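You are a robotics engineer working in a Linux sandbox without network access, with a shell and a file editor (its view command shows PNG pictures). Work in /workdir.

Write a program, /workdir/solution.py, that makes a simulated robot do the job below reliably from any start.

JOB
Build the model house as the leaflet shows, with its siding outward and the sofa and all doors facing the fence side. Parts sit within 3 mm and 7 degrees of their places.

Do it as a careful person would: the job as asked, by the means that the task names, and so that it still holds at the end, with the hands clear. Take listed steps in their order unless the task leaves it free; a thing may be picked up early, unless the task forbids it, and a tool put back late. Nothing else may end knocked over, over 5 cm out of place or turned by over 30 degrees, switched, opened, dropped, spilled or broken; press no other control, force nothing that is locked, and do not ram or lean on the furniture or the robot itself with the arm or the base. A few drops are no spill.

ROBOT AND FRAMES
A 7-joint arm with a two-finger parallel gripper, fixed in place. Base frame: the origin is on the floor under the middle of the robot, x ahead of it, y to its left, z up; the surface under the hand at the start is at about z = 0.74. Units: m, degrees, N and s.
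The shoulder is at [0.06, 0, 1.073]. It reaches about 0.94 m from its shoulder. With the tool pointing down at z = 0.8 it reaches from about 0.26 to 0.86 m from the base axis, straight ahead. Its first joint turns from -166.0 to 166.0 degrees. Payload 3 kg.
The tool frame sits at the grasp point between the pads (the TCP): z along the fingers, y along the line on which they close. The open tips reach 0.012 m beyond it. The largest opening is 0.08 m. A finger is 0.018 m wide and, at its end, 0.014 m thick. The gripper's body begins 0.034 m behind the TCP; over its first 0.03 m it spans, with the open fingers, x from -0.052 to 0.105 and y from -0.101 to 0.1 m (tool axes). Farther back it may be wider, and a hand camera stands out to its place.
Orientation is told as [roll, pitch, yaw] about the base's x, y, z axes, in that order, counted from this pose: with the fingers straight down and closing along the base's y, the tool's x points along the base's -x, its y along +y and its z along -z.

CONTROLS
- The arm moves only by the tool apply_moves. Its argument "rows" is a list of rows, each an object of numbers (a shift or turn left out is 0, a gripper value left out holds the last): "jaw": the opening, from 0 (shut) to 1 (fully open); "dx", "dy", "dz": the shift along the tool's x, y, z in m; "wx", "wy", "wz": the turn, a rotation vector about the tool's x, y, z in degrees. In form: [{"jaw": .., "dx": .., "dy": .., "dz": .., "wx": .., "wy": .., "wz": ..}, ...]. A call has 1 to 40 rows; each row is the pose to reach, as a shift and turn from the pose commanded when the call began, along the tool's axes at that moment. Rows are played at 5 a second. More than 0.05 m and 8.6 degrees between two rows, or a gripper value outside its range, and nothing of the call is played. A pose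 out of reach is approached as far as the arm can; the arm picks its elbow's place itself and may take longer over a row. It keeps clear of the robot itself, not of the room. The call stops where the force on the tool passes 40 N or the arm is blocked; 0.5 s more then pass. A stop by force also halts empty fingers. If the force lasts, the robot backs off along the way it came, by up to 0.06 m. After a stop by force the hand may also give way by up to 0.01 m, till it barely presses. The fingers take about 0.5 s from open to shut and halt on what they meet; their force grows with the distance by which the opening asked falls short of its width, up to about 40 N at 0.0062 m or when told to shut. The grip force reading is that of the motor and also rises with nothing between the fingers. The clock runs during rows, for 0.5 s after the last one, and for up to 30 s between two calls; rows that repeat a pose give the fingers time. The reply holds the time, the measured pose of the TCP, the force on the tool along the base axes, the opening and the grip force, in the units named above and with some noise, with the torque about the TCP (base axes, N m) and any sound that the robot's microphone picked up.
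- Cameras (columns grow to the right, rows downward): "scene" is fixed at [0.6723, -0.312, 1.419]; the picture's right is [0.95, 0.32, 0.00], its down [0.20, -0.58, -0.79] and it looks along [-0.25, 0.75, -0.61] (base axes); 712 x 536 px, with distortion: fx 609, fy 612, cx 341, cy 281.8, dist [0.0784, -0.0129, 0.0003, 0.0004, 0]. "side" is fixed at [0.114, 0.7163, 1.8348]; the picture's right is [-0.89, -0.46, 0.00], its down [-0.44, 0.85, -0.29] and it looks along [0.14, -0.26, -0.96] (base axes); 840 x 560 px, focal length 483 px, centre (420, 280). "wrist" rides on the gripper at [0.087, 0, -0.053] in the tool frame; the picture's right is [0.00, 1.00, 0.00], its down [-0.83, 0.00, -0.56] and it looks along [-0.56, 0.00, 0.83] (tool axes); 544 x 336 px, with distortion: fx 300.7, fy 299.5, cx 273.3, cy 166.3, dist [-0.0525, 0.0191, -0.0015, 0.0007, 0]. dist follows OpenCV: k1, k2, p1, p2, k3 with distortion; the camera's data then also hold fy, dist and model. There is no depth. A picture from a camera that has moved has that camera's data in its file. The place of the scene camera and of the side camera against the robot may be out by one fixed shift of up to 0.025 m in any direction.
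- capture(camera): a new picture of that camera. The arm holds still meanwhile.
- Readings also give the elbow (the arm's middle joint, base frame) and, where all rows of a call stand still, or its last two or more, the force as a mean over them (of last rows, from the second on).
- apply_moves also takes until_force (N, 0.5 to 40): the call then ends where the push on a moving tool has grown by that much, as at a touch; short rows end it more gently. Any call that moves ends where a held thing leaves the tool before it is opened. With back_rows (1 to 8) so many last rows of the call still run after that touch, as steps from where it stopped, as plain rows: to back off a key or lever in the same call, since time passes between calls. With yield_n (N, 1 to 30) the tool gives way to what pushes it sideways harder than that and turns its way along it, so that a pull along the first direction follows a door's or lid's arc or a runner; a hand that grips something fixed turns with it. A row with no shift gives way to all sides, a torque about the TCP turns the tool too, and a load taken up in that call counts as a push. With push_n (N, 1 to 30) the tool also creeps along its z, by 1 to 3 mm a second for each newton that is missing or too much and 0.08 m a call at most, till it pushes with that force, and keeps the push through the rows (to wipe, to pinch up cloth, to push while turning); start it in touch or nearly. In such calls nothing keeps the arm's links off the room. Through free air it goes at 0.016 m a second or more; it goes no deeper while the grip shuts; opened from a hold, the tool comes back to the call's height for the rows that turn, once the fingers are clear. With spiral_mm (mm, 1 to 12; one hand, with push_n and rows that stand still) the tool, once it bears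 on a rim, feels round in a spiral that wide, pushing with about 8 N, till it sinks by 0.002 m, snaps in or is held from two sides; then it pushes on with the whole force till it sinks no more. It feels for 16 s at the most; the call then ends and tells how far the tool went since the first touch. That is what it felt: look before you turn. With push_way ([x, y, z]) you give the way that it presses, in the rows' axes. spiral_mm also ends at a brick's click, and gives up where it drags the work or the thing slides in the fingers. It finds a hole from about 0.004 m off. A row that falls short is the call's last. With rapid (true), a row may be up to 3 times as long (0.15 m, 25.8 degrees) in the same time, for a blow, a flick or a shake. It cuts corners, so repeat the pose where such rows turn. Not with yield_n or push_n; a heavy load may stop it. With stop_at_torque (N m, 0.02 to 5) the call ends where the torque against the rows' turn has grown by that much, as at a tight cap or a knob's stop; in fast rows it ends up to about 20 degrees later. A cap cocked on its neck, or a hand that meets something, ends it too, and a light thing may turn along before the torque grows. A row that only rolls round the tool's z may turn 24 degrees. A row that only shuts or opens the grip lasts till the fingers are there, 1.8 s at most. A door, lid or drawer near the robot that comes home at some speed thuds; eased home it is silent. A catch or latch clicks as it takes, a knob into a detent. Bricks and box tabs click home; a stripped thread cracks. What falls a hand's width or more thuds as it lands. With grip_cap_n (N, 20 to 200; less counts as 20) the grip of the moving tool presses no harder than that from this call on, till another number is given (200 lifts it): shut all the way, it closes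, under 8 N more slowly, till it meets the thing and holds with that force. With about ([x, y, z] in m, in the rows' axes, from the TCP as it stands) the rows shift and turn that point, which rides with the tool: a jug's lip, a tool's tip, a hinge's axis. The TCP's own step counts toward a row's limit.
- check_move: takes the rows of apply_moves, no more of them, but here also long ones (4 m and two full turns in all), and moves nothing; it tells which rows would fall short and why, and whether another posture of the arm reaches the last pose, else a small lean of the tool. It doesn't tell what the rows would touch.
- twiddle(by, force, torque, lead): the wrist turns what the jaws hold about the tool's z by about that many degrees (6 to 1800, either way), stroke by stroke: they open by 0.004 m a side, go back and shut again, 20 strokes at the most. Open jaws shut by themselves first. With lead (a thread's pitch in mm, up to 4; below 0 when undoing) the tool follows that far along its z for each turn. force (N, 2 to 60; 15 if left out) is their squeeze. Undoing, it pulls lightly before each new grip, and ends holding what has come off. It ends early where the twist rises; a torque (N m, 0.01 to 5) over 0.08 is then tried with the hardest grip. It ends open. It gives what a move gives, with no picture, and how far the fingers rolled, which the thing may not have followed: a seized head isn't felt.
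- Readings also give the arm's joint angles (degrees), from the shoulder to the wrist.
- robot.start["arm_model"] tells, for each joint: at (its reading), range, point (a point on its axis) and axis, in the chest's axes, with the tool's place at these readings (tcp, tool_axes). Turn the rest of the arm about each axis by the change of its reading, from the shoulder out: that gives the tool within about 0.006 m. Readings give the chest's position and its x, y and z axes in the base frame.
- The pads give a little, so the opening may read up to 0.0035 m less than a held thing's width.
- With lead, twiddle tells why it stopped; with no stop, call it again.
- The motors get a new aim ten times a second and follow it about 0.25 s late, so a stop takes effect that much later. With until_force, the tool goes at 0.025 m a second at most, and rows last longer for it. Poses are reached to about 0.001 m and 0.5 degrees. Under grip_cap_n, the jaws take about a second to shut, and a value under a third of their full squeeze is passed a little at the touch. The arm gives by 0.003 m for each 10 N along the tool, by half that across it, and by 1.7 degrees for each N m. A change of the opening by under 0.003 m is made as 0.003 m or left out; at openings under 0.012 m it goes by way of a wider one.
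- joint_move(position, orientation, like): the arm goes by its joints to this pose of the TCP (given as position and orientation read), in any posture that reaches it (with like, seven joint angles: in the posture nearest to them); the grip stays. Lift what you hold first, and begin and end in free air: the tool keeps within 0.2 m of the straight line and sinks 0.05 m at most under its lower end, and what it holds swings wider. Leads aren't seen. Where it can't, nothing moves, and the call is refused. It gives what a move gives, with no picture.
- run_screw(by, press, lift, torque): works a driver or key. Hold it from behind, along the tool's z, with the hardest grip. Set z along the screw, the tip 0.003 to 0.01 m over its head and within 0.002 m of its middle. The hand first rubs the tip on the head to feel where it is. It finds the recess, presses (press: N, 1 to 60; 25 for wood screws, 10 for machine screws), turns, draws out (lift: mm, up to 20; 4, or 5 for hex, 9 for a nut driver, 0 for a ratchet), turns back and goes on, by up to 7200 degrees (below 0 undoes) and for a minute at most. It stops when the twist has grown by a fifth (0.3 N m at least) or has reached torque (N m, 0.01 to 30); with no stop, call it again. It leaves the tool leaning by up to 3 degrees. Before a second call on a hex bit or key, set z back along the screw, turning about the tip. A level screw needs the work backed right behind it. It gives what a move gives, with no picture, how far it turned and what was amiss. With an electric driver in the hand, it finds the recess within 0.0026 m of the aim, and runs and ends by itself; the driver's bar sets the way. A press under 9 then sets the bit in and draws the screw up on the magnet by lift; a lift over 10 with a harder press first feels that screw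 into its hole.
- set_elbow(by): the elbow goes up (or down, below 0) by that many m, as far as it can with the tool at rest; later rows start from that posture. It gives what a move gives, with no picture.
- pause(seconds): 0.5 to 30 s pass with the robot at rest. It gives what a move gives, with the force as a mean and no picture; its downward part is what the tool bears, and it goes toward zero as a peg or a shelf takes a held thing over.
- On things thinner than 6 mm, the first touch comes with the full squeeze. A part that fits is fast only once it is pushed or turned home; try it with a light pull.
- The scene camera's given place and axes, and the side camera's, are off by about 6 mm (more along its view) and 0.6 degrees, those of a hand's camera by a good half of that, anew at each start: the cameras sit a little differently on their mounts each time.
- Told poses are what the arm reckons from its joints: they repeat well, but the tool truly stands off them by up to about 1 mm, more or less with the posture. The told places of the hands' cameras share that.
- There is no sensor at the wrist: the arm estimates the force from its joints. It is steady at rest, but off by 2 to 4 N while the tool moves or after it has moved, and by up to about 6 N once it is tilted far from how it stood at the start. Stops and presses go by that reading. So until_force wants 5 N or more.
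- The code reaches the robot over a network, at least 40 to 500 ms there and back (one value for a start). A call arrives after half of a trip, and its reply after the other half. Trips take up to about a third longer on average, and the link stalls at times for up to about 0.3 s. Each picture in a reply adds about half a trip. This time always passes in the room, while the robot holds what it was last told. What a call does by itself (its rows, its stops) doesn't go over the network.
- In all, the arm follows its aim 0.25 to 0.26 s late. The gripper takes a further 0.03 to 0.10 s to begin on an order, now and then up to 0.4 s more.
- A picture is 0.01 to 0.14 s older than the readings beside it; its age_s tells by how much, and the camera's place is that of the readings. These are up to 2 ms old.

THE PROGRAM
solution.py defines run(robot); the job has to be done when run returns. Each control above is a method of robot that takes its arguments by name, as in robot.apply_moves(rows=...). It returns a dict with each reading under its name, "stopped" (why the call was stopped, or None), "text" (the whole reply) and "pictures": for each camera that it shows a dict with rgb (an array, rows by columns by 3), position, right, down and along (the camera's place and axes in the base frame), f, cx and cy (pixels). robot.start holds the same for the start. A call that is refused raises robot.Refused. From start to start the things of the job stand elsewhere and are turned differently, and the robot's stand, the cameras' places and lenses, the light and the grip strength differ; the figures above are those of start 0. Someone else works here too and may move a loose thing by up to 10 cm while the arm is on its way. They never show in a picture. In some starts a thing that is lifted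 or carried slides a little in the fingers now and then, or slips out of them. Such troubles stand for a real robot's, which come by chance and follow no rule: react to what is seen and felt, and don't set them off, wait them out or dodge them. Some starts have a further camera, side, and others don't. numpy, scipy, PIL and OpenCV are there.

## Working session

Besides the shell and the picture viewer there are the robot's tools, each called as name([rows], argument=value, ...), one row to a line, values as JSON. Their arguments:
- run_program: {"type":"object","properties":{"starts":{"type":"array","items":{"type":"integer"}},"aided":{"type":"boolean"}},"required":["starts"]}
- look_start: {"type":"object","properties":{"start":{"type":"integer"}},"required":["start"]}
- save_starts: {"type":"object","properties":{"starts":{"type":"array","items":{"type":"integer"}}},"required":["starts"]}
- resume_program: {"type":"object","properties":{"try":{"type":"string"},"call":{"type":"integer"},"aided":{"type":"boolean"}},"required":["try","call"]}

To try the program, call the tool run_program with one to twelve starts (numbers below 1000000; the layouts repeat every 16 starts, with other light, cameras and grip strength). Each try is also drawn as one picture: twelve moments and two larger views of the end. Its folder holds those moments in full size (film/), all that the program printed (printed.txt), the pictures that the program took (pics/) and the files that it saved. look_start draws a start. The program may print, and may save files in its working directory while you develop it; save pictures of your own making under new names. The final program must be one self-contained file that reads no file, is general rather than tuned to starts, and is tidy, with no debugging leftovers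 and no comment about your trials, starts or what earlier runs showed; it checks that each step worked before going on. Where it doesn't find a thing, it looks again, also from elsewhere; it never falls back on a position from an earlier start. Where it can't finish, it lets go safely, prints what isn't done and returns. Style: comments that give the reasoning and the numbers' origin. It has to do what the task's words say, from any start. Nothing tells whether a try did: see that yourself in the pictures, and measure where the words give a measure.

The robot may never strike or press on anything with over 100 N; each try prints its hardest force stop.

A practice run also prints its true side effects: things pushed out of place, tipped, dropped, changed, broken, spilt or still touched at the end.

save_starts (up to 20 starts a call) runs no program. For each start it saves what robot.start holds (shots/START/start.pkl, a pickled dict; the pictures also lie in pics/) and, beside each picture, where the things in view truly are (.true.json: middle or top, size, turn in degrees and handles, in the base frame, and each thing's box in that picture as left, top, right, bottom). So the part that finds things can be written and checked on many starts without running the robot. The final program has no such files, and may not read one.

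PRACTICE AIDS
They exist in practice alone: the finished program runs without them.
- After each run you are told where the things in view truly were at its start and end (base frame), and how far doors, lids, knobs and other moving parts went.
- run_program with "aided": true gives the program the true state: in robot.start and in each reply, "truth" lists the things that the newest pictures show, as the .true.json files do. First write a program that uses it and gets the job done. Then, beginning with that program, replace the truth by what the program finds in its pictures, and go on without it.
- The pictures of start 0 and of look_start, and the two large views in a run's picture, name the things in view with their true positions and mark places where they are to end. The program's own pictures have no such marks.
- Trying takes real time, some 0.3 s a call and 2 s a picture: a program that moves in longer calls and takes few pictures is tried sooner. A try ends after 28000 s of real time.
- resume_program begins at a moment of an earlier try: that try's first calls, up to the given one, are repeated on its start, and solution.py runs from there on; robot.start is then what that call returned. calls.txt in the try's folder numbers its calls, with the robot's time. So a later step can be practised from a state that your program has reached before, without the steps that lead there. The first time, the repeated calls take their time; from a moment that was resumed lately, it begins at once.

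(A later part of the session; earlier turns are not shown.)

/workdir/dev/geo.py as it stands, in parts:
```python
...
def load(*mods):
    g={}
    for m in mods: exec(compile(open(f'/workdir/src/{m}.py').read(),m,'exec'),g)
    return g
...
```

```bash
cd /workdir; cat src/b_kit.py; cat src/c_view.py
```

```text
# ---------------------------------------------------------------- the kit
# All sizes are in mm, measured once on close pictures of the parts. A part's frame has z up,
# its origin in the middle of the face it rests on when built in, and its front (siding, door,
# seat) toward -y. The base's origin is the middle of its lawn, with the fence side toward -y.

HOUSE_X, HOUSE_Y = -75.0, 35.0
WALL_HIGH, TAB_DEEP = 62.0, 8.0


def above(z):
    return lambda a, b: max(a[2], b[2]) > z + 0.01


def on_front(s, y, cx, wide, z0, z1, paint=None):
    """A painted rectangle on a face that looks toward -y."""
    s.loop(np.array([(cx - wide / 2, y, z0), (cx + wide / 2, y, z0),
                     (cx + wide / 2, y, z1), (cx - wide / 2, y, z1)]), -Y)
    if paint:
        s.spots([(cx + i * wide, y, z0 + k * (z1 - z0))
                 for i in (-0.25, 0, 0.25) for k in (0.25, 0.5, 0.75)], -Y, paint)


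def make_base():
    s = Shape().solid(box(330, 210, (-20, 0)), edges=lambda a, b: min(a[2], b[2]) > -1)
    hx, hy = HOUSE_X, HOUSE_Y
    for opening in [(hx, hy - 45, 95.8, 6.7), (hx, hy + 45, 95.8, 6.7),
                    (hx - 63, hy, 6.7, 72.8), (hx + 63, hy, 6.7, 72.8),
                    (-122, -88, 51.2, 5.7), (-28, -88, 51.2, 5.7),
                    (40, 45, 49.2, 67.2), (124, -45, 23.2, 29.2), (-93, 43, 45.2, 21.2)]:
        s.loop(rect(*opening, 0), Z)
    for ring in [(124, 52, 51.2), (124, 52, 64.3), (-41, 49, 19.2)]:
        s.loop(circle(*ring, 0, 48), Z)
    for x, y in ((hx - 8, -14), (hx + 8, -14), (18, 11), (62, 11)):   # path and driveway
        s.line((x, -105, 0), (x, y, 0), Z)
    s.spots([(x, y, 0) for x in (-155, -110, -40, 5, 80, 155) for y in (-70, -40)], Z, "green")
    s.spots([(x, y, 0) for x in (-155, 5, 80) for y in (10, 50, 95)], Z, "green")
    s.spots([(x, y, 0) for x in (-120, -95, -70, -45) for y in (10, 68)], Z, "wood")
    s.spots([(40, y, 0) for y in (-85, -55, -25, -5)], Z, "grey")
    return s.finish()


def make_rack():
    """Its origin lies on its top, midway between the two middle wall slots."""
    s = Shape().solid(box(176, (-89, 157), (-18, 0)), edges=above(-18))
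    s.spots([(x, y, 0) for x in (-74, 74) for y in range(-75, 100, 20)], Z, "dark")
    return s.finish()


def make_wall(long, windows, door=False, peg=False):
    s = Shape().solid(box(long, 6, (0, WALL_HIGH)))
    s.solid(box(long - 24, 6, (-TAB_DEEP, 0)), edges=False)
    for x in windows:
        on_front(s, -3, x, 22.5, 22.5, 47.5, "glass")
    if door:
        on_front(s, -3, 0, 19, 0, 45, "door")
    if peg:
        s.solid(drum(5, WALL_HIGH, WALL_HIGH + 7.5, 12), edges=False)
    along = np.linspace(-long / 2 + 5, long / 2 - 5, 9)
    s.spots([(x, -3, z) for x in along for z in (52, 57)], -Y, "yellow")
    s.spots([(x, -3, z) for x in along[[0, 1, 2, 6, 7, 8]] for z in (8, 15)], -Y, "yellow")
    s.spots([(x, 3, z) for x in along for z in (15, 35, 55)], Y, "wood")
    s.spots([(x, 0, WALL_HIGH) for x in along], Z, "wood")
    for side in (-1, 1):
        s.spots([(side * long / 2, 0, z) for z in (10, 25, 40, 55)], side * X, "wood")
    return s.finish()


def make_fence():
    s = Shape().solid(box(76, 4.5, (0, 5)), "white", bevel=0.4)
    for x in range(-35, 36, 10):
        s.solid(box((x - 3, x + 3), 4.5, (5, 28)), "white", bevel=0.6, edges=above(5), step=8)
    s.solid(box(70, 3, (16, 20)), edges=False)
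    s.solid(box(50, 4.5, (-TAB_DEEP, 0)), edges=False)
    return s.finish()


def make_sofa():
    s = Shape().solid(box(44, 20, (0, 13)), "blue", bevel=1, edges=lambda a, b: min(a[2], b[2]) < 1 or max(a[1], b[1]) < 0)
    s.solid(box(44, (4, 10), (13, 26)), "blue", bevel=1.5, edges=above(13))
    for x in ((-22, -17), (17, 22)):
        s.solid(box(x, (-10, 4), (13, 19)), "blue", bevel=1.2, edges=lambda a, b: max(a[2], b[2]) > 14 and min(a[1], b[1]) < 0)
    return s.finish()


def make_heater():
    s = Shape().solid(drum(18, 0, 42), "steel", bevel=0.0, step=9)
    return s.solid(drum(6, 42, 47, 16), edges=above(42)).finish()


def make_attic():
    s = Shape().solid(box(140, 100, (0, 8)), "wood", step=12)
    s.solid(box(50, 12, (8, 26)), "wood", bevel=0.8, step=8)
    for x in (-63, 63):
        s.loop(circle(x, 0, 6.6, 8, 16), Z)
    return s.finish()


ROOF_RIDGE, ROOF_EAVE = 44.0, 2.0
CHIMNEY_X = 52.0


def make_house_roof():
    def slope(y):
        return ROOF_RIDGE - abs(y) * (ROOF_RIDGE - ROOF_EAVE) / 56

    ends = [(x, y, slope(y)) for x in (-75, 75) for y in (-56, 0, 56)]
    s = Shape().solid(np.r_[rect(0, 0, 150, 112, 0), ends], "red", step=12,
                      edges=lambda a, b: a[1] != 0 or b[1] != 0)
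    s.solid(box((-43, 27), 12, (slope(6), 56)), "red", bevel=0.8, edges=above(slope(6)), step=8)
    half = 7.6
    for side in (-1, 1):
        normal = (0, side * (ROOF_RIDGE - ROOF_EAVE), 56)
        rim = [(CHIMNEY_X + i * half, side * j * half, slope(j * half))
               for i, j in ((-1, 0), (-1, 1), (1, 1), (1, 0))]
        for a, b in zip(rim, rim[1:]):
            s.line(a, b, normal)
    return s.finish()


def make_chimney():
    s = Shape().solid(box(14, 14, (0, 39)), "brick", bevel=0.5, edges=lambda a, b: min(a[2], b[2]) < 1)
    return s.solid(box(17, 17, (39, 43)), "dark", bevel=0.5).finish()


def make_garage():
    s = Shape().solid(box(48, 66, (0, 44)))
    s.loop(rect(0, 0, 38, 56, 44), Z)
    on_front(s, -33, 0, 38, 4, 36, "grey")
    for side in (-1, 1):
        s.spots([(side * 24, y, z) for y in (-24, -8, 8, 24) for z in (10, 22, 34)], side * X, "yellow")
        s.spots([(side * 21.5, y, 44) for y in (-24, -8, 8, 24)], Z, "yellow")
        s.spots([(x, side * 30.5, 44) for x in (-15, 0, 15)], Z, "yellow")
    s.spots([(x, 33, z) for x in (-10, 0, 10) for z in (12, 20, 28)], Y, "yellow")
    s.spots([(x, y, 44) for x in (-10, 10) for y in (-18, 0, 18)], Z, "yellow")
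    return s.finish()


def make_garage_roof():
    s = Shape().solid(box(54, 72, (0, 9)), "dark", bevel=0.5, step=10)
    return s.solid(box(37, 55, (-8, 0)), edges=False).finish()


def make_pool():
    s = Shape().solid(drum(50, 0, 20, 48))
    s.loop(circle(0, 0, 45, 20, 48), Z)
    s.spots(np.r_[circle(0, 0, 34, 20, 12), circle(0, 0, 16, 20, 6)], Z, "water")
    return s.finish()


def make_doghouse():
    ridge = [(0, -14, 30), (0, 14, 30)]
    s = Shape().solid(np.r_[box(22, 28, (0, 20)), ridge], bevel=0.6)
    s.spots([(x, -14, z) for x in (-3, 0, 3) for z in (6, 9, 12)], -Y, "dark")
    s.spots([(x, 14, z) for x in (-3, 0, 3) for z in (6, 9, 12)], Y, "orange")
    for side in (-1, 1):
        s.spots([(side * 11, y, z) for y in (-9, 0, 9) for z in (6, 14)], side * X, "orange")
        s.spots([(side * x, y, 30 - x * 10 / 11) for x in (3, 7) for y in (-9, 0, 9)],
                unit((side * 10, 0, 11)), "orange")
    return s.finish()


FINGER = Shape().solid(box(19, (-1, 15), (-11, 12))).solid(np.r_[box(19, (8, 15), (-11, -10)), box(24, (12, 27), (-30, -29))]).solid(box(24, (12, 27), (-40, -29))).finish()
FINGER.halo = 3 * MM
def fingers(opening):
    return [Body("finger%d" % k, FINGER, turn(Z, 180 * k) @ shift(y=opening / 2), held=True) for k in (0, 1)]
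# ---------------------------------------------------------------- pictures

# The hand camera's told place in the tool frame (columns: right, down, along).
# Its true place differs at each start and is measured, see Sight.mount.
TOLD_MOUNT = pose((0.0867, 0, -0.0530), np.array([[0, -0.8274, -0.5616],
                                                  [1, 0, 0],
                                                  [0, -0.5616, 0.8274]]))


class Body:
    """A shape at a pose: in the base frame, or in the tool frame while it is held."""

    def __init__(self, name, shape, at, held=False):
        self.name, self.shape, self.at, self.held = name, shape, at, held

    def moved(self, at, held=None):
        return Body(self.name, self.shape, at, self.held if held is None else held)


class View:
    """One picture, with the pose of the tool and the jaws' opening when it was taken."""

    def __init__(self, picture, opening=0.08):
        self.rgb = picture["rgb"].astype(np.float32)
        self.smooth = cv2.GaussianBlur(self.rgb, (0, 0), 0.6)
        self.focal = np.array([picture["f"], picture.get("fy", picture["f"])])
        self.centre = np.array([picture["cx"], picture["cy"]])
        self.dist = np.array(picture.get("dist", np.zeros(5)), float)
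        axes = np.c_[picture["right"], picture["down"], picture["along"]]
        self.told = pose(picture["position"], Rotation.from_matrix(axes).as_matrix())
        self.tool = self.told @ inv(TOLD_MOUNT)
        self.opening = opening
        self.size = np.array(self.rgb.shape[1::-1])

    def pixels(self, points):
        """Projects points given in the camera's frame; also tells which fall in the picture."""
        depth = np.maximum(points[:, 2], 1e-3)
        x, y = np.clip(points[:, 0] / depth, -2, 2), np.clip(points[:, 1] / depth, -2, 2)
        k1, k2, p1, p2, k3 = self.dist
        r2 = x * x + y * y
        gain = 1 + r2 * (k1 + r2 * (k2 + r2 * k3))
        uv = np.c_[x * gain + 2 * p1 * x * y + p2 * (r2 + 2 * x * x),
                   y * gain + 2 * p2 * x * y + p1 * (r2 + 2 * y * y)] * self.focal + self.centre
        return uv, (points[:, 2] > 0.02) & (r2 < 1.6) & ((uv > 2) & (uv < self.size - 3)).all(1)


def sample(image, uv):
    """Bilinear values of an image at pixel positions of any array shape."""
    spots = np.ascontiguousarray(uv, np.float32).reshape(-1, 2)
    count = len(spots)
    spots = np.r_[spots, np.zeros((-count % 512 + 512, 2), np.float32)].reshape(-1, 512, 2)
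    values = cv2.remap(image, spots, None, cv2.INTER_LINEAR, borderMode=cv2.BORDER_REPLICATE)
    return values.reshape(-1, *image.shape[2:])[:count].reshape(uv.shape[:-1] + image.shape[2:])


def find_edges(view, uv, normal, reach):
    """Looks along each normal for a step in colour; gives its offset (px) and strength."""
    offsets = np.arange(-reach - 2.0, reach + 2.01, 0.5)
    tangent = normal[:, ::-1] * [-1, 1]
    grid = uv[:, None] + offsets[:, None] * normal[:, None]
    profile = sum(sample(view.smooth, grid + side * tangent[:, None]) for side in (-1, 0, 1)) / 3
    slope = np.linalg.norm(profile[:, 2:] - profile[:, :-2], axis=2)
    slope = slope / (profile[:, 1:-1].mean((1, 2))[:, None] + 40) * 100
    offsets = offsets[1:-1]
    peak = np.zeros_like(slope, bool)
    peak[:, 1:-1] = (slope[:, 1:-1] >= slope[:, :-2]) & (slope[:, 1:-1] > slope[:, 2:])
    # Of several steps the nearer one wins unless the other is much stronger.
    merit = peak * np.sqrt(slope) * np.exp(-0.5 * (offsets / (0.7 * reach)) ** 2)
    best = np.clip(merit.argmax(1), 1, len(offsets) - 2)
    rows = np.arange(len(uv))
    left, mid, right = (slope[rows, best + k] for k in (-1, 0, 1))
    fine = 0.25 * (left - right) / np.minimum(left - 2 * mid + right, -1e-6)
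    return offsets[best] + np.clip(fine, -0.25, 0.25), mid * peak[rows, best]


class Sight:
    """Lays shapes over pictures and fits their poses to the edges seen."""
    WEAKEST = 2.5   # a step of this strength just stands out from the grain

    def __init__(self):
        self.mount = TOLD_MOUNT.copy()

    def in_camera(self, view, body):
        return inv(self.mount) @ (body.at if body.held else inv(view.tool) @ body.at)

    def unhidden(self, view, points, body, others):
        """Which of these points of a body (camera frame) no finger or other body covers."""
        free = np.ones(len(points), bool)
        for other in [body, *others, *fingers(view.opening)]:
            if other is body or other.name != body.name:
                back = inv(self.in_camera(view, other))
                # Other things count a little larger, to keep their outlines out of the search.
                grow = -0.25 * MM if other is body else other.shape.halo
                free &= ~other.shape.hides(back[:3, 3], apply(back, points), grow)
        return free

    def outline(self, view, body, others, spacing=3.0):
        """Visible edge samples: indices, camera points, pixels and normals in the picture."""
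        shape, at = body.shape, self.in_camera(view, body)
        rays = unit(shape.points - inv(at)[:3, 3])
        f1, f2 = -(rays * shape.n1).sum(1), -(rays * shape.n2).sum(1)
        rim = (f1 > 0) != (f2 > 0)
        depth = np.maximum(shape.points @ at[2, :3] + at[2, 3], 0.02)
        across = np.cross(rays, shape.along)
        length = np.linalg.norm(across, axis=1) * shape.EDGE_STEP * MM * view.focal[0] / depth
        # An inner edge of a face seen at a grazing angle melts into that face's other edge.
        keep = (rim | ((np.minimum(f1, f2) > 0.1) & ~shape.rim_only)) & (shape.rank < length / spacing)
        index = np.flatnonzero(keep)
        out = unit(shape.n1[index] + shape.n2[index])
        across = unit(across[index])
        across *= np.where((across * out).sum(1) < 0, -1, 1)[:, None]
        own = shape.points[index] + shape.bevel[index, None] * np.where(rim[index, None], across, out)
        points = apply(at, own)
        uv, good = view.pixels(points)
        good[good] = self.unhidden(view, apply(at, shape.sharp[index[good]]), body, others)
        index, points, uv = index[good], points[good], uv[good]
        ahead = view.pixels(points + shape.along[index] @ at[:3, :3].T * 0.1 * MM)[0]
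        return index, points, uv, unit(ahead - uv)[:, ::-1] * [-1, 1]

    def measure(self, view, body, others, reach, spacing=3.0):
        """Edge offsets (px), their weights, and their slopes by a small move in the camera frame."""
        index, points, uv, normal = self.outline(view, body, others, spacing)
        offset, strength = find_edges(view, uv, normal, reach)
        weight = np.clip((strength - self.WEAKEST) / (3 * self.WEAKEST), 0, 1)
        by_shift = np.c_[normal, -(normal * points[:, :2]).sum(1) / points[:, 2]]
        by_shift *= view.focal[0] / points[:, 2:]
        return index, offset, weight, np.c_[by_shift, np.cross(points, by_shift)]


def carry_over(a):
    """Takes a small move (shift, turn) given in a pose's own frame to its parent frame."""
    out = np.zeros((6, 6))
    out[:3, :3] = out[3:, 3:] = a[:3, :3]
    out[:3, 3:] = np.cross(a[:3, 3], a[:3, :3].T).T
    return out
```

```bash
cd /workdir; cat dev/geo.py; cat dev/explib.py; cat lay.py; cat dev/mont.py; ls runs runs/*/ | head -150
```

```text
"""dev: bundle fit with per-edge offset report"""
import sys,pickle,glob,os
def load(*mods):
    g={}
    for m in mods: exec(compile(open(f'/workdir/src/{m}.py').read(),m,'exec'),g)
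    return g
globals().update(load('a_geom','b_kit','c_view'))
def views(pat):
    out=[]
    for f in sorted(sum([glob.glob(p) for p in pat.split()],[])):
        d=pickle.load(open(f,'rb')); v=View(d['pictures']['wrist'],d.get('grip_width',0.08)); v.f=f; v.d=d; v.tool0=v.tool.copy(); out.append(v)
    return out
def bundle(S,V,bodies,sig,reaches=(8,6,4,3,2,2,2,2),mount=True,vs=(0.2,0.02),fix=(),use=None,cut=1.0):
    nb=len(bodies); N=6*(nb+1+len(V)); at0=[b.at.copy() for b in bodies]
    def six(t,r): return np.r_[np.ones(3)*t*MM,np.ones(3)*np.radians(r)]
    for reach in reaches:
        H=np.zeros((N,N)); g=np.zeros(N); rec=[]
        for j,v in enumerate(V):
            for i,b in enumerate(bodies):
                if use and not use(v,b): continue
                idx,off,w,J=S.measure(v,b,list(bodies)+list(fix),reach)
                w=w/(1+(off/(0.25*reach*cut))**2)**2
                Jb=J@carry_over(S.in_camera(v,b))
                cols=np.r_[6*i:6*i+6,6*nb:6*nb+6,6*(nb+1+j):6*(nb+2+j)]
                A=np.c_[Jb,-J,(0 if b.held else -1)*J@carry_over(inv(S.mount))]
                H[np.ix_(cols,cols)]+=A.T@(A*w[:,None]); g[cols]+=A.T@(w*off); rec.append((i,j,idx,off,w,Jb))
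        pri=[(step_of(inv(at0[i])@b.at),np.r_[np.array(sig[i][:3])*MM,np.radians(sig[i][3:])]) for i,b in enumerate(bodies)]
        pri.append((step_of(inv(TOLD_MOUNT)@S.mount),six(3,0.4)) if mount else (np.zeros(6),six(1e-3,1e-4)))
        pri+=[(step_of(inv(v.tool0)@v.tool),six(*vs)) for v in V]
        for k,(e,s) in enumerate(pri):
            H[6*k:6*k+6,6*k:6*k+6]+=np.diag(1/s**2); g[6*k:6*k+6]-=e/s**2
        d=np.linalg.solve(H,g).reshape(-1,6)
        for i,b in enumerate(bodies): b.at=b.at@from_step(d[i])
        S.mount=S.mount@from_step(d[nb])
        for j,v in enumerate(V): v.tool=v.tool@from_step(d[nb+1+j])
    o=np.concatenate([r[3] for r in rec]); w=np.concatenate([r[4] for r in rec])
    print('n',len(o),'wmean %.2f rms %.3f'%(w.mean(),np.sqrt((w*o*o).sum()/w.sum())),'mount',fmt(inv(TOLD_MOUNT)@S.mount))
    return rec
def fmt(a):
    s=step_of(a); return np.round(np.r_[s[:3]*1000,np.degrees(s[3:])],2).tolist()
def report(rec,bodies,i,minw=4):
    sh=bodies[i].shape
    R=[r for r in rec if r[0]==i]; idx=np.concatenate([r[2] for r in R]); off=np.concatenate([r[3] for r in R]); w=np.concatenate([r[4] for r in R]); J=np.concatenate([r[5] for r in R])[:,:3]*MM
    line=sh.line_of[idx]
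    for l,(a,b,n1,n2,bv,ro) in enumerate(sh._lines):
        m=line==l
        if w[m].sum()<minw or np.linalg.norm(a-b)<5.5: continue
        H=J[m].T@(J[m]*w[m,None]); d=np.linalg.solve(H+np.eye(3)*np.trace(H)*0.01,J[m].T@(w[m]*off[m]))
        print(' ',np.round(a,1).tolist(),np.round(b,1).tolist(),'w%d/%d'%(w[m].sum(),m.sum()),np.round(d,2).tolist())
def draw(S,v,bodies,sc=2,fix=(),crop=None):
    im=cv2.resize((255*(v.rgb[:,:,::-1]/255)**0.75).astype(np.uint8),None,fx=sc,fy=sc,interpolation=cv2.INTER_CUBIC); U=[]
    for b in bodies:
        idx,pts,uv,n=S.outline(v,b,list(bodies)+list(fix)); U.append(uv)
        for u in uv: cv2.circle(im,tuple(np.round(((u+0.5)*sc-0.5)*8).astype(int)),6,(255,0,255),-1,cv2.LINE_AA,3)
    if crop:
        U=np.concatenate(U); c=((U.min(0)+U.max(0))/2*sc).astype(int) if len(U) else (0,0); im=cv2.getRectSubPix(im,(crop,crop),(float(c[0]),float(c[1])))
    return np.ascontiguousarray(im[::-1,::-1])
def tile(ims,cols,out='/tmp/a.png'):
    h=max(i.shape[0] for i in ims);w=max(i.shape[1] for i in ims); M=np.zeros((-(-len(ims)//cols)*h,cols*w,3),np.uint8)
    for k,i in enumerate(ims): M[k//cols*h:k//cols*h+i.shape[0],k%cols*w:k%cols*w+i.shape[1]]=i
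    cv2.imwrite(out,M)
def rectify(S,v,at,xr,yr,res=0.2,plane='xy',c=0):
    xs,ys=np.meshgrid(np.arange(xr[0],xr[1],res),np.arange(yr[1],yr[0],-res)); o=np.full(xs.size,float(c))
    P={'xy':np.c_[xs.ravel(),ys.ravel(),o],'xz':np.c_[xs.ravel(),o,ys.ravel()],'yz':np.c_[o,xs.ravel(),ys.ravel()]}[plane]*MM
    uv,_=v.pixels(apply(inv(S.mount)@inv(v.tool)@at,P))
    return cv2.remap(v.rgb,uv.reshape(xs.shape+(2,)).astype(np.float32),None,cv2.INTER_CUBIC)
def steps(S,v,at,a,b,thr=3):
    """colour steps on the segment a-b (mm, body frame), averaged over given parallel offsets"""
    a=np.array(a,float);b=np.array(b,float); L=np.linalg.norm(b-a); t=np.arange(0,L,0.05); P=a+t[:,None]*(b-a)/L
    uv,_=v.pixels(apply(inv(S.mount)@inv(v.tool)@at,P*MM)); f=sample(cv2.GaussianBlur(v.rgb,(0,0),0.7),uv)
    g=np.linalg.norm(ndimage.gaussian_filter1d(f,5,axis=0,order=1),axis=1)*20
    k=np.argmax(np.abs(b-a)); return [(round(float(P[i,k]),2),int(g[i])) for i in range(1,len(t)-1) if g[i]>g[i-1] and g[i]>=g[i+1] and g[i]>thr]
import numpy as np, cv2, pickle, time
from scipy.spatial.transform import Rotation as Rot
R0=np.diag([-1.,1,-1])
def rpy2R(o): return Rot.from_euler('xyz',o,degrees=True).as_matrix()@R0
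def R2rpy(R): return Rot.from_matrix(R@R0).as_euler('xyz',degrees=True)
def Rz(a): return Rot.from_euler('z',a,degrees=True).as_matrix()
CAMP=np.array([0.087,0,-0.053]); CAMA=np.array([-0.5616,0,0.8274])
class Arm:
    def __init__(s,robot):
        s.r=robot; s.last=robot.start; s.p=np.array(s.last['position']); s.R=rpy2R(s.last['orientation']); s.n=0
    def go(s,p,R,jaw=None,step=0.04,**kw):
        p=np.array(p,float)
        for _ in range(3):
            d=s.R.T@(p-s.p); w=Rot.from_matrix(s.R.T@R).as_rotvec(degrees=True)
            n=int(max(1,np.ceil(np.linalg.norm(d)/step),np.ceil(np.linalg.norm(w)/8)))
            rows=[]
            for i in range(1,min(n,38)+1):
                f=i/n; row=dict(zip(['dx','dy','dz','wx','wy','wz'],map(float,np.r_[d*f,w*f])))
                if jaw is not None: row['jaw']=jaw
                rows.append(row)
            s.last=s.r.apply_moves(rows=rows,**kw)
            s.p=s.p+s.R@d*f; s.R=s.R@Rot.from_rotvec(w*f,degrees=True).as_matrix()
            if s.last['stopped'] or np.linalg.norm(s.p-s.last['position'])>0.004:
                print('STOP',s.last['text']); s.p=np.array(s.last['position']); s.R=rpy2R(s.last['orientation']); break
            if f==1: break
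        return s.last
    def jm(s,p,R,like=None):
        kw={} if like is None else dict(like=list(map(float,like)))
        s.last=s.r.joint_move(position=list(map(float,p)),orientation=list(map(float,R2rpy(R))),**kw)
        s.p=np.array(s.last['position']); s.R=rpy2R(s.last['orientation']); return s.last
    def snap(s,name,cam='wrist'):
        r=s.r.capture(camera=cam); s.n+=1
        pickle.dump(r,open(f'{s.n:03d}_{name}.pkl','wb')); return r
def lookpose(target,az,el,dist):
    """camera looks along azimuth az, el degrees below level"""
    tilt=55.83-el
    R=Rz(az)@Rot.from_euler('y',-tilt,degrees=True).as_matrix()@R0
    c=np.array(target)-R@CAMA*dist
    return c-R@CAMP,R
import json,numpy as np,cv2,pickle
def truth(s):
    out={}
    for cam in ['side','scene','wrist']:
        try: t=json.load(open(f'shots/{s}/pics/000_{cam}.true.json'))['things']
        except FileNotFoundError: continue
        for a in t: out[(a['name'],tuple(a['centre']))]=a
    return list(out.values())
if __name__=='__main__':
  tiles=[]
  for s in range(16):
    T=truth(s)
    im=np.full((450,450,3),255,np.uint8)
    P=lambda x,y:(int(225-(y-0.25)*300),int(350-x*300))
    for r in (0.26,0.86): cv2.circle(im,P(0,0),int(r*300),(200,200,200))
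    print('start',s,len(T))
    for a in T:
        c=np.array(a['centre'][:2]);y=np.radians(a['yaw']);R=np.array([[np.cos(y),-np.sin(y)],[np.sin(y),np.cos(y)]])
        pts=np.array([P(*(c+R@(np.array(a['size'][:2])/2*k))) for k in [(1,1),(1,-1),(-1,-1),(-1,1)]])
        cv2.polylines(im,[pts],True,(0,0,0))
        cv2.putText(im,a['name'].replace('model ','')[:5],P(*c),0,0.3,(0,0,255))
        if s<2 or a['name']=='garden base': print('  ',a['name'],a['centre'],a['size'],a['yaw'],a['foot_top_z'],'r=%.2f'%np.hypot(*c))
    rs=[np.hypot(*a['centre'][:2]) for a in T]; print('   r',min(rs),max(rs))
    cv2.putText(im,str(s),(10,30),0,1,(255,0,0),2)
    tiles.append(im)
  cv2.imwrite('/tmp/lay.png',np.vstack([np.hstack(tiles[i*4:i*4+4]) for i in range(4)]))
import cv2,glob,sys,pickle,numpy as np
# mont.py out scale cols rot files...
out,sc,cols,rot=sys.argv[1],float(sys.argv[2]),int(sys.argv[3]),int(sys.argv[4])
ims=[]
for f in sys.argv[5:]:
    if f.endswith('.pkl'):
        d=pickle.load(open(f,'rb')); p=list(d['pictures'].values())[0] if 'pictures' in d else d; im=np.ascontiguousarray(p['rgb'][:,:,::-1])
    else: im=cv2.imread(f)
    if rot: im=cv2.rotate(im,cv2.ROTATE_180)
    im=cv2.resize(im,None,fx=sc,fy=sc,interpolation=cv2.INTER_CUBIC if sc>=1 else cv2.INTER_AREA)
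    cv2.putText(im,f.split('/')[-1],(5,15),0,0.5,(0,255,255),1)
    ims.append(im)
h=max(i.shape[0] for i in ims);w=max(i.shape[1] for i in ims)
rows=-(-len(ims)//cols)
M=np.zeros((rows*h,cols*w,3),np.uint8)
for k,i in enumerate(ims): M[k//cols*h:k//cols*h+i.shape[0],k%cols*w:k%cols*w+i.shape[1]]=i
cv2.imwrite(out,M)
runs:
002_start3
003_start3
004_start3
005_start10
006_start10
007_start10

runs/002_start3/:
001_base.pkl
002_leaf.pkl
003_side.pkl
calls.txt
film
film.png
pics
printed.txt
solution.py

runs/003_start3/:
001_leaf.pkl
002_leaf.pkl
003_leaf.pkl
004_leaf.pkl
005_leaf.pkl
006_leaf.pkl
calls.txt
film
film.png
pics
printed.txt
solution.py

runs/004_start3/:
001_sofa.pkl
002_sofa.pkl
003_sofa.pkl
004_sofa.pkl
005_sofa.pkl
006_waterheater.pkl
007_waterheater.pkl
008_pool.pkl
009_pool.pkl
010_garageroof.pkl
011_garageroof.pkl
012_garageroof.pkl
013_garageroof.pkl
014_garageroof.pkl
015_chimney.pkl
016_chimney.pkl
017_chimney.pkl
018_chimney.pkl
019_chimney.pkl
020_garage.pkl
021_garage.pkl
022_garage.pkl
023_garage.pkl
024_doghouse.pkl
025_doghouse.pkl
026_doghouse.pkl
027_doghouse.pkl
028_houseroof.pkl
029_houseroof.pkl
030_houseroof.pkl
031_houseroof.pkl
032_houseroof.pkl
calls.txt
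film
film.png
pics
printed.txt
solution.py

runs/005_start10/:
001_rack.pkl
002_rack.pkl
003_rack.pkl
004_rack.pkl
005_rack.pkl
006_rack.pkl
007_rack.pkl
008_rack.pkl
009_attic.pkl
010_attic.pkl
011_attic.pkl
012_attic.pkl
013_base.pkl
014_base.pkl
015_base.pkl
016_base.pkl
017_base.pkl
018_base.pkl
019_base.pkl
020_base.pkl
021_held.pkl
022_under.pkl
023_under.pkl
024_held.pkl
025_under.pkl
026_under.pkl
027_held.pkl
028_under.pkl
029_under.pkl
calls.txt
film
film.png
pics
printed.txt
solution.py

runs/006_start10/:
001_gx.pkl
002_gx.pkl
003_wj.pkl
004_gy.pkl
005_gy.pkl
006_gx.pkl
007_gx.pkl
008_wj.pkl
009_gy.pkl
010_gy.pkl
011_pre.pkl
012_held.pkl
013_held.pkl
014_part.pkl
015_pre.pkl
016_held.pkl
017_held.pkl
018_part.pkl
019_pre.pkl
020_held.pkl
021_held.pkl
022_part.pkl
calls.txt
film
film.png
pics
printed.txt
solution.py

runs/007_start10/:
001_cal.pkl
002_cal.pkl
003_cal.pkl
004_cal.pkl
005_cal.pkl
006_cal.pkl
007_cal.pkl
calls.txt
f005.pkl
```

View /workdir/start0/pics/000_scene.png

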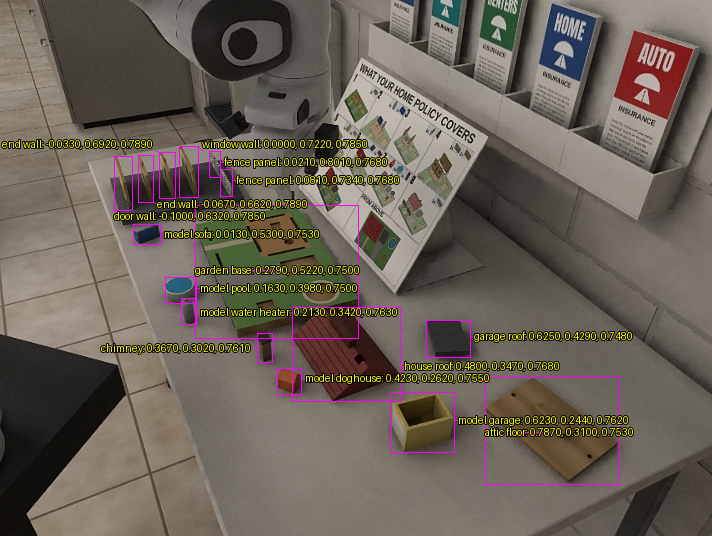

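```bash
cd /workdir; python lay.py | head -60; cat solution.py | head -50; python - <<'E'
import pickle
d=pickle.load(open('shots/3/start.pkl','rb'))
print(d.keys()); print(d['arm_model']); print({k:v for k,v in d.items() if k not in('pictures','arm_model','text')})
print({k:(v if k!='rgb' else v.shape) for k,v in d['pictures']['wrist'].items()})
E
```

```text
start 0 16
   garden base [0.279, 0.522, 0.75] [0.33, 0.21, 0.02] -49.0 [0.74, 0.76] r=0.59
   end wall [-0.067, 0.662, 0.789] [0.096, 0.006, 0.078] -48.0 [0.75, 0.827] r=0.67
   end wall [-0.033, 0.692, 0.789] [0.096, 0.006, 0.078] -48.0 [0.75, 0.827] r=0.69
   window wall [0.0, 0.722, 0.785] [0.119, 0.006, 0.07] -48.0 [0.75, 0.82] r=0.72
   door wall [-0.1, 0.632, 0.785] [0.119, 0.006, 0.07] -48.0 [0.75, 0.82] r=0.64
   fence panel [0.021, 0.801, 0.768] [0.076, 0.005, 0.036] -48.0 [0.75, 0.786] r=0.80
   fence panel [0.081, 0.734, 0.768] [0.076, 0.005, 0.036] -48.0 [0.75, 0.786] r=0.74
   model sofa [0.013, 0.53, 0.753] [0.044, 0.02, 0.026] -120.0 [0.74, 0.766] r=0.53
   model water heater [0.213, 0.342, 0.763] [0.018, 0.018, 0.047] 147.0 [0.74, 0.787] r=0.40
   attic floor [0.787, 0.31, 0.753] [0.14, 0.1, 0.026] -36.0 [0.74, 0.766] r=0.85
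   house roof [0.48, 0.347, 0.768] [0.15, 0.112, 0.056] -44.0 [0.74, 0.796] r=0.59
   chimney [0.367, 0.302, 0.761] [0.017, 0.017, 0.043] 49.0 [0.74, 0.783] r=0.48
   model garage [0.623, 0.244, 0.762] [0.048, 0.066, 0.044] -53.0 [0.74, 0.784] r=0.67
   garage roof [0.625, 0.429, 0.748] [0.054, 0.072, 0.017] -157.0 [0.74, 0.757] r=0.76
   model pool [0.163, 0.398, 0.75] [0.05, 0.05, 0.02] 86.0 [0.74, 0.76] r=0.43
   model doghouse [0.423, 0.262, 0.755] [0.022, 0.028, 0.03] -95.0 [0.74, 0.77] r=0.50
   r 0.40290569616226574 0.8458540063155108
start 1 16
   garden base [0.348, 0.436, 0.75] [0.33, 0.21, 0.02] -47.0 [0.74, 0.76] r=0.56
   end wall [0.064, 0.606, 0.789] [0.096, 0.006, 0.078] -29.0 [0.75, 0.827] r=0.61
   end wall [0.086, 0.646, 0.789] [0.096, 0.006, 0.078] -29.0 [0.75, 0.827] r=0.65
   window wall [0.108, 0.685, 0.785] [0.119, 0.006, 0.07] -29.0 [0.75, 0.82] r=0.69
   door wall [0.042, 0.567, 0.785] [0.119, 0.006, 0.07] -29.0 [0.75, 0.82] r=0.57
   fence panel [0.102, 0.766, 0.768] [0.076, 0.005, 0.036] -29.0 [0.75, 0.786] r=0.77
   fence panel [0.18, 0.723, 0.768] [0.076, 0.005, 0.036] -29.0 [0.75, 0.786] r=0.75
   model sofa [0.354, 0.107, 0.753] [0.044, 0.02, 0.026] 75.0 [0.74, 0.766] r=0.37
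   model water heater [0.245, 0.318, 0.763] [0.018, 0.018, 0.047] 59.0 [0.74, 0.787] r=0.40
   attic floor [0.794, 0.217, 0.753] [0.14, 0.1, 0.026] 44.0 [0.74, 0.766] r=0.82
   house roof [0.449, 0.157, 0.768] [0.15, 0.112, 0.056] -41.0 [0.74, 0.796] r=0.48
   chimney [0.286, 0.256, 0.761] [0.017, 0.017, 0.043] 37.0 [0.74, 0.783] r=0.38
   model garage [0.437, 0.014, 0.762] [0.048, 0.066, 0.044] -149.0 [0.74, 0.784] r=0.44
   garage roof [0.581, 0.025, 0.748] [0.054, 0.072, 0.017] 154.0 [0.74, 0.757] r=0.58
   model pool [0.194, 0.25, 0.75] [0.05, 0.05, 0.02] -113.0 [0.74, 0.76] r=0.32
   model doghouse [0.652, 0.277, 0.755] [0.022, 0.028, 0.03] 163.0 [0.74, 0.77] r=0.71
   r 0.3164427278355437 0.8231190679361037
start 2 16
   garden base [0.275, 0.456, 0.75] [0.33, 0.21, 0.02] -55.0 [0.74, 0.76] r=0.53
   r 0.3528540774881311 0.8288914283547635
start 3 16
   garden base [0.333, 0.487, 0.75] [0.33, 0.21, 0.02] -46.0 [0.74, 0.76] r=0.59
   r 0.4021653888638355 0.876092460873851
start 4 16
   garden base [0.369, 0.486, 0.75] [0.33, 0.21, 0.02] -44.0 [0.74, 0.76] r=0.61
   r 0.4286723690652338 0.7997462097440663
start 5 16
   garden base [0.557, -0.172, 0.75] [0.33, 0.21, 0.02] -136.0 [0.74, 0.76] r=0.58
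   r 0.2711180554666177 0.8601424300660908
start 6 16
   garden base [0.56, 0.282, 0.75] [0.33, 0.21, 0.02] 89.0 [0.74, 0.76] r=0.63
   r 0.3628456972323084 0.890676709025222
start 7 16
   garden base [0.356, 0.479, 0.75] [0.33, 0.21, 0.02] -44.0 [0.74, 0.76] r=0.60
   r 0.3694008662686107 0.7763407756906756
start 8 16
   garden base [0.292, 0.506, 0.75] [0.33, 0.21, 0.02] -45.0 [0.74, 0.76] r=0.58
   r 0.3367565886512096 0.8315437450910205
start 9 16
   garden base [0.5, 0.178, 0.75] [0.33, 0.21, 0.02] 94.0 [0.74, 0.76] r=0.53
   r 0.2970269348055829 0.8496599319727863
import numpy as np, cv2, pickle, time
from scipy.spatial.transform import Rotation as Rot
R0=np.diag([-1.,1,-1])
def rpy2R(o): return Rot.from_euler('xyz',o,degrees=True).as_matrix()@R0
def R2rpy(R): return Rot.from_matrix(R@R0).as_euler('xyz',degrees=True)
def Rz(a): return Rot.from_euler('z',a,degrees=True).as_matrix()
CAMP=np.array([0.087,0,-0.053]); CAMA=np.array([-0.5616,0,0.8274])
class Arm:
    def __init__(s,robot):
        s.r=robot; s.last=robot.start; s.p=np.array(s.last['position']); s.R=rpy2R(s.last['orientation']); s.n=0
    def go(s,p,R,jaw=None,step=0.04,**kw):
        p=np.array(p,float)
        for _ in range(3):
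            d=s.R.T@(p-s.p); w=Rot.from_matrix(s.R.T@R).as_rotvec(degrees=True)
            n=int(max(1,np.ceil(np.linalg.norm(d)/step),np.ceil(np.linalg.norm(w)/8)))
            rows=[]
            for i in range(1,min(n,38)+1):
                f=i/n; row=dict(zip(['dx','dy','dz','wx','wy','wz'],map(float,np.r_[d*f,w*f])))
                if jaw is not None: row['jaw']=jaw
                rows.append(row)
            s.last=s.r.apply_moves(rows=rows,**kw)
            s.p=s.p+s.R@d*f; s.R=s.R@Rot.from_rotvec(w*f,degrees=True).as_matrix()
            if s.last['stopped'] or np.linalg.norm(s.p-s.last['position'])>0.004:
                print('STOP',s.last['text']); s.p=np.array(s.last['position']); s.R=rpy2R(s.last['orientation']); break
            if f==1: break
        return s.last
    def jm(s,p,R,like=None):
        kw={} if like is None else dict(like=list(map(float,like)))
        s.last=s.r.joint_move(position=list(map(float,p)),orientation=list(map(float,R2rpy(R))),**kw)
        s.p=np.array(s.last['position']); s.R=rpy2R(s.last['orientation']); return s.last
    def snap(s,name,cam='wrist'):
        r=s.r.capture(camera=cam); s.n+=1
        pickle.dump(r,open(f'{s.n:03d}_{name}.pkl','wb')); return r
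def lookpose(target,az,el,dist):
    """camera looks along azimuth az, el degrees below level"""
    tilt=55.83-el
    R=Rz(az)@Rot.from_euler('y',-tilt,degrees=True).as_matrix()@R0
    c=np.array(target)-R@CAMA*dist
    return c-R@CAMP,R
def run(robot):
    a=Arm(robot)
    T={t['name']:t for t in robot.start['truth']}
    b=T['garden base']; c=np.array(b['centre']); yaw=b['yaw']
    B=lambda x,y,z: c+Rz(yaw)@[x,y,0]+[0,0,z-0.01]
    for rows in ([dict(dx=-0.2),dict(dx=-0.7),dict(dx=-0.2)],[dict(wz=90),dict(wz=170)],[dict(dz=0.1)],[dict(dx=0.15,dz=0.2),dict(dx=0.3,dz=0.2)]):
        print(robot.check_move(rows=rows))
    R=Rz(yaw+90)@R0
    def pr(tag,r):
        print(tag,r['t'],np.round((np.array(r['position'])-a.p)*1000,1),np.round(Rot.from_matrix(rpy2R(r['orientation'])@a.R.T).as_rotvec(degrees=True),2),r['ft_force'],r.get('mean force'))
    pr('go',a.go(B(-0.05,0,0.15),R)); pr('pause',robot.pause(seconds=0.5)); pr('pause',robot.pause(seconds=1))
dict_keys(['stopped', 'text', 't', 'position', 'orientation', 'ft_force', 'moment', 'grip_width', 'gripper_force', 'joint angles', 'elbow', 'chest position', 'chest axes', 'pictures', 'arm_model'])
{'at': [87.16, -1.76, 3.4, 117.95, 0.16, 63.83, 90.49], 'range': [[-164.0, 164.0], [-99.0, 99.0], [-164.0, 164.0], [6.0, 174.0], [-164.0, 164.0], [-33.0, 179.0], [-209.0, 119.0]], 'point': [[0.06, 0.0, 0.0], [0.06, 0.0, 0.0], [0.0595, -0.0097, 0.3159], [0.0587, 0.0727, 0.3184], [0.0552, 0.4537, 0.223], [0.0552, 0.4537, 0.223], [0.0543, 0.5417, 0.116]], 'axis': [[0.0, 0.0, 1.0], [-0.9988, 0.0495, 0.0], [-0.0015, -0.0308, 0.9995], [-1.0, -0.0098, -0.0018], [-0.008, 0.8973, -0.4413], [-1.0, -0.0085, 0.0007], [-0.0007, -0.0003, -1.0]], 'slides': [False, False, False, False, False, False, False], 'tcp': [0.0543, 0.5417, 0.016], 'tool_axes':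 [[-1.0, 0.0, 0.0007], [0.0, 1.0, -0.0003], [-0.0007, -0.0003, -1.0]]}
{'stopped': None, 't': 0.0, 'position': [0.0544, 0.5416, 1.0888], 'orientation': [0.0, 0.0, 0.0], 'ft_force': [0.0, 0.0, 0.0], 'moment': [0.0, 0.0, 0.0], 'grip_width': 0.08, 'gripper_force': 0.1, 'joint angles': [87.2, -1.8, 3.4, 117.9, 0.2, 63.8, 90.5], 'elbow': [0.059, 0.0729, 1.3912], 'chest position': [0.0, 0.0001, 1.073], 'chest axes': [[1.0, 0.0, 0.0], [0.0, 1.0, 0.0], [0.0, 0.0, 1.0]]}
{'position': array([-0.0328,  0.5428,  1.1421]), 'right': array([5.0e-04, 1.0e+00, 1.1e-03]), 'down': array([ 0.8283, -0.001 ,  0.5602]), 'along': array([ 5.602e-01,  7.000e-04, -8.283e-01]), 'f': 300.7, 'cx': 273.3, 'cy': 166.3, 'fy': 299.5, 'dist': array([-0.0525,  0.0191, -0.0015,  0.0007,  0.    ]), 'model': 'radial', 'age_s': 0.054, 'rgb': (336, 544, 3)}
```

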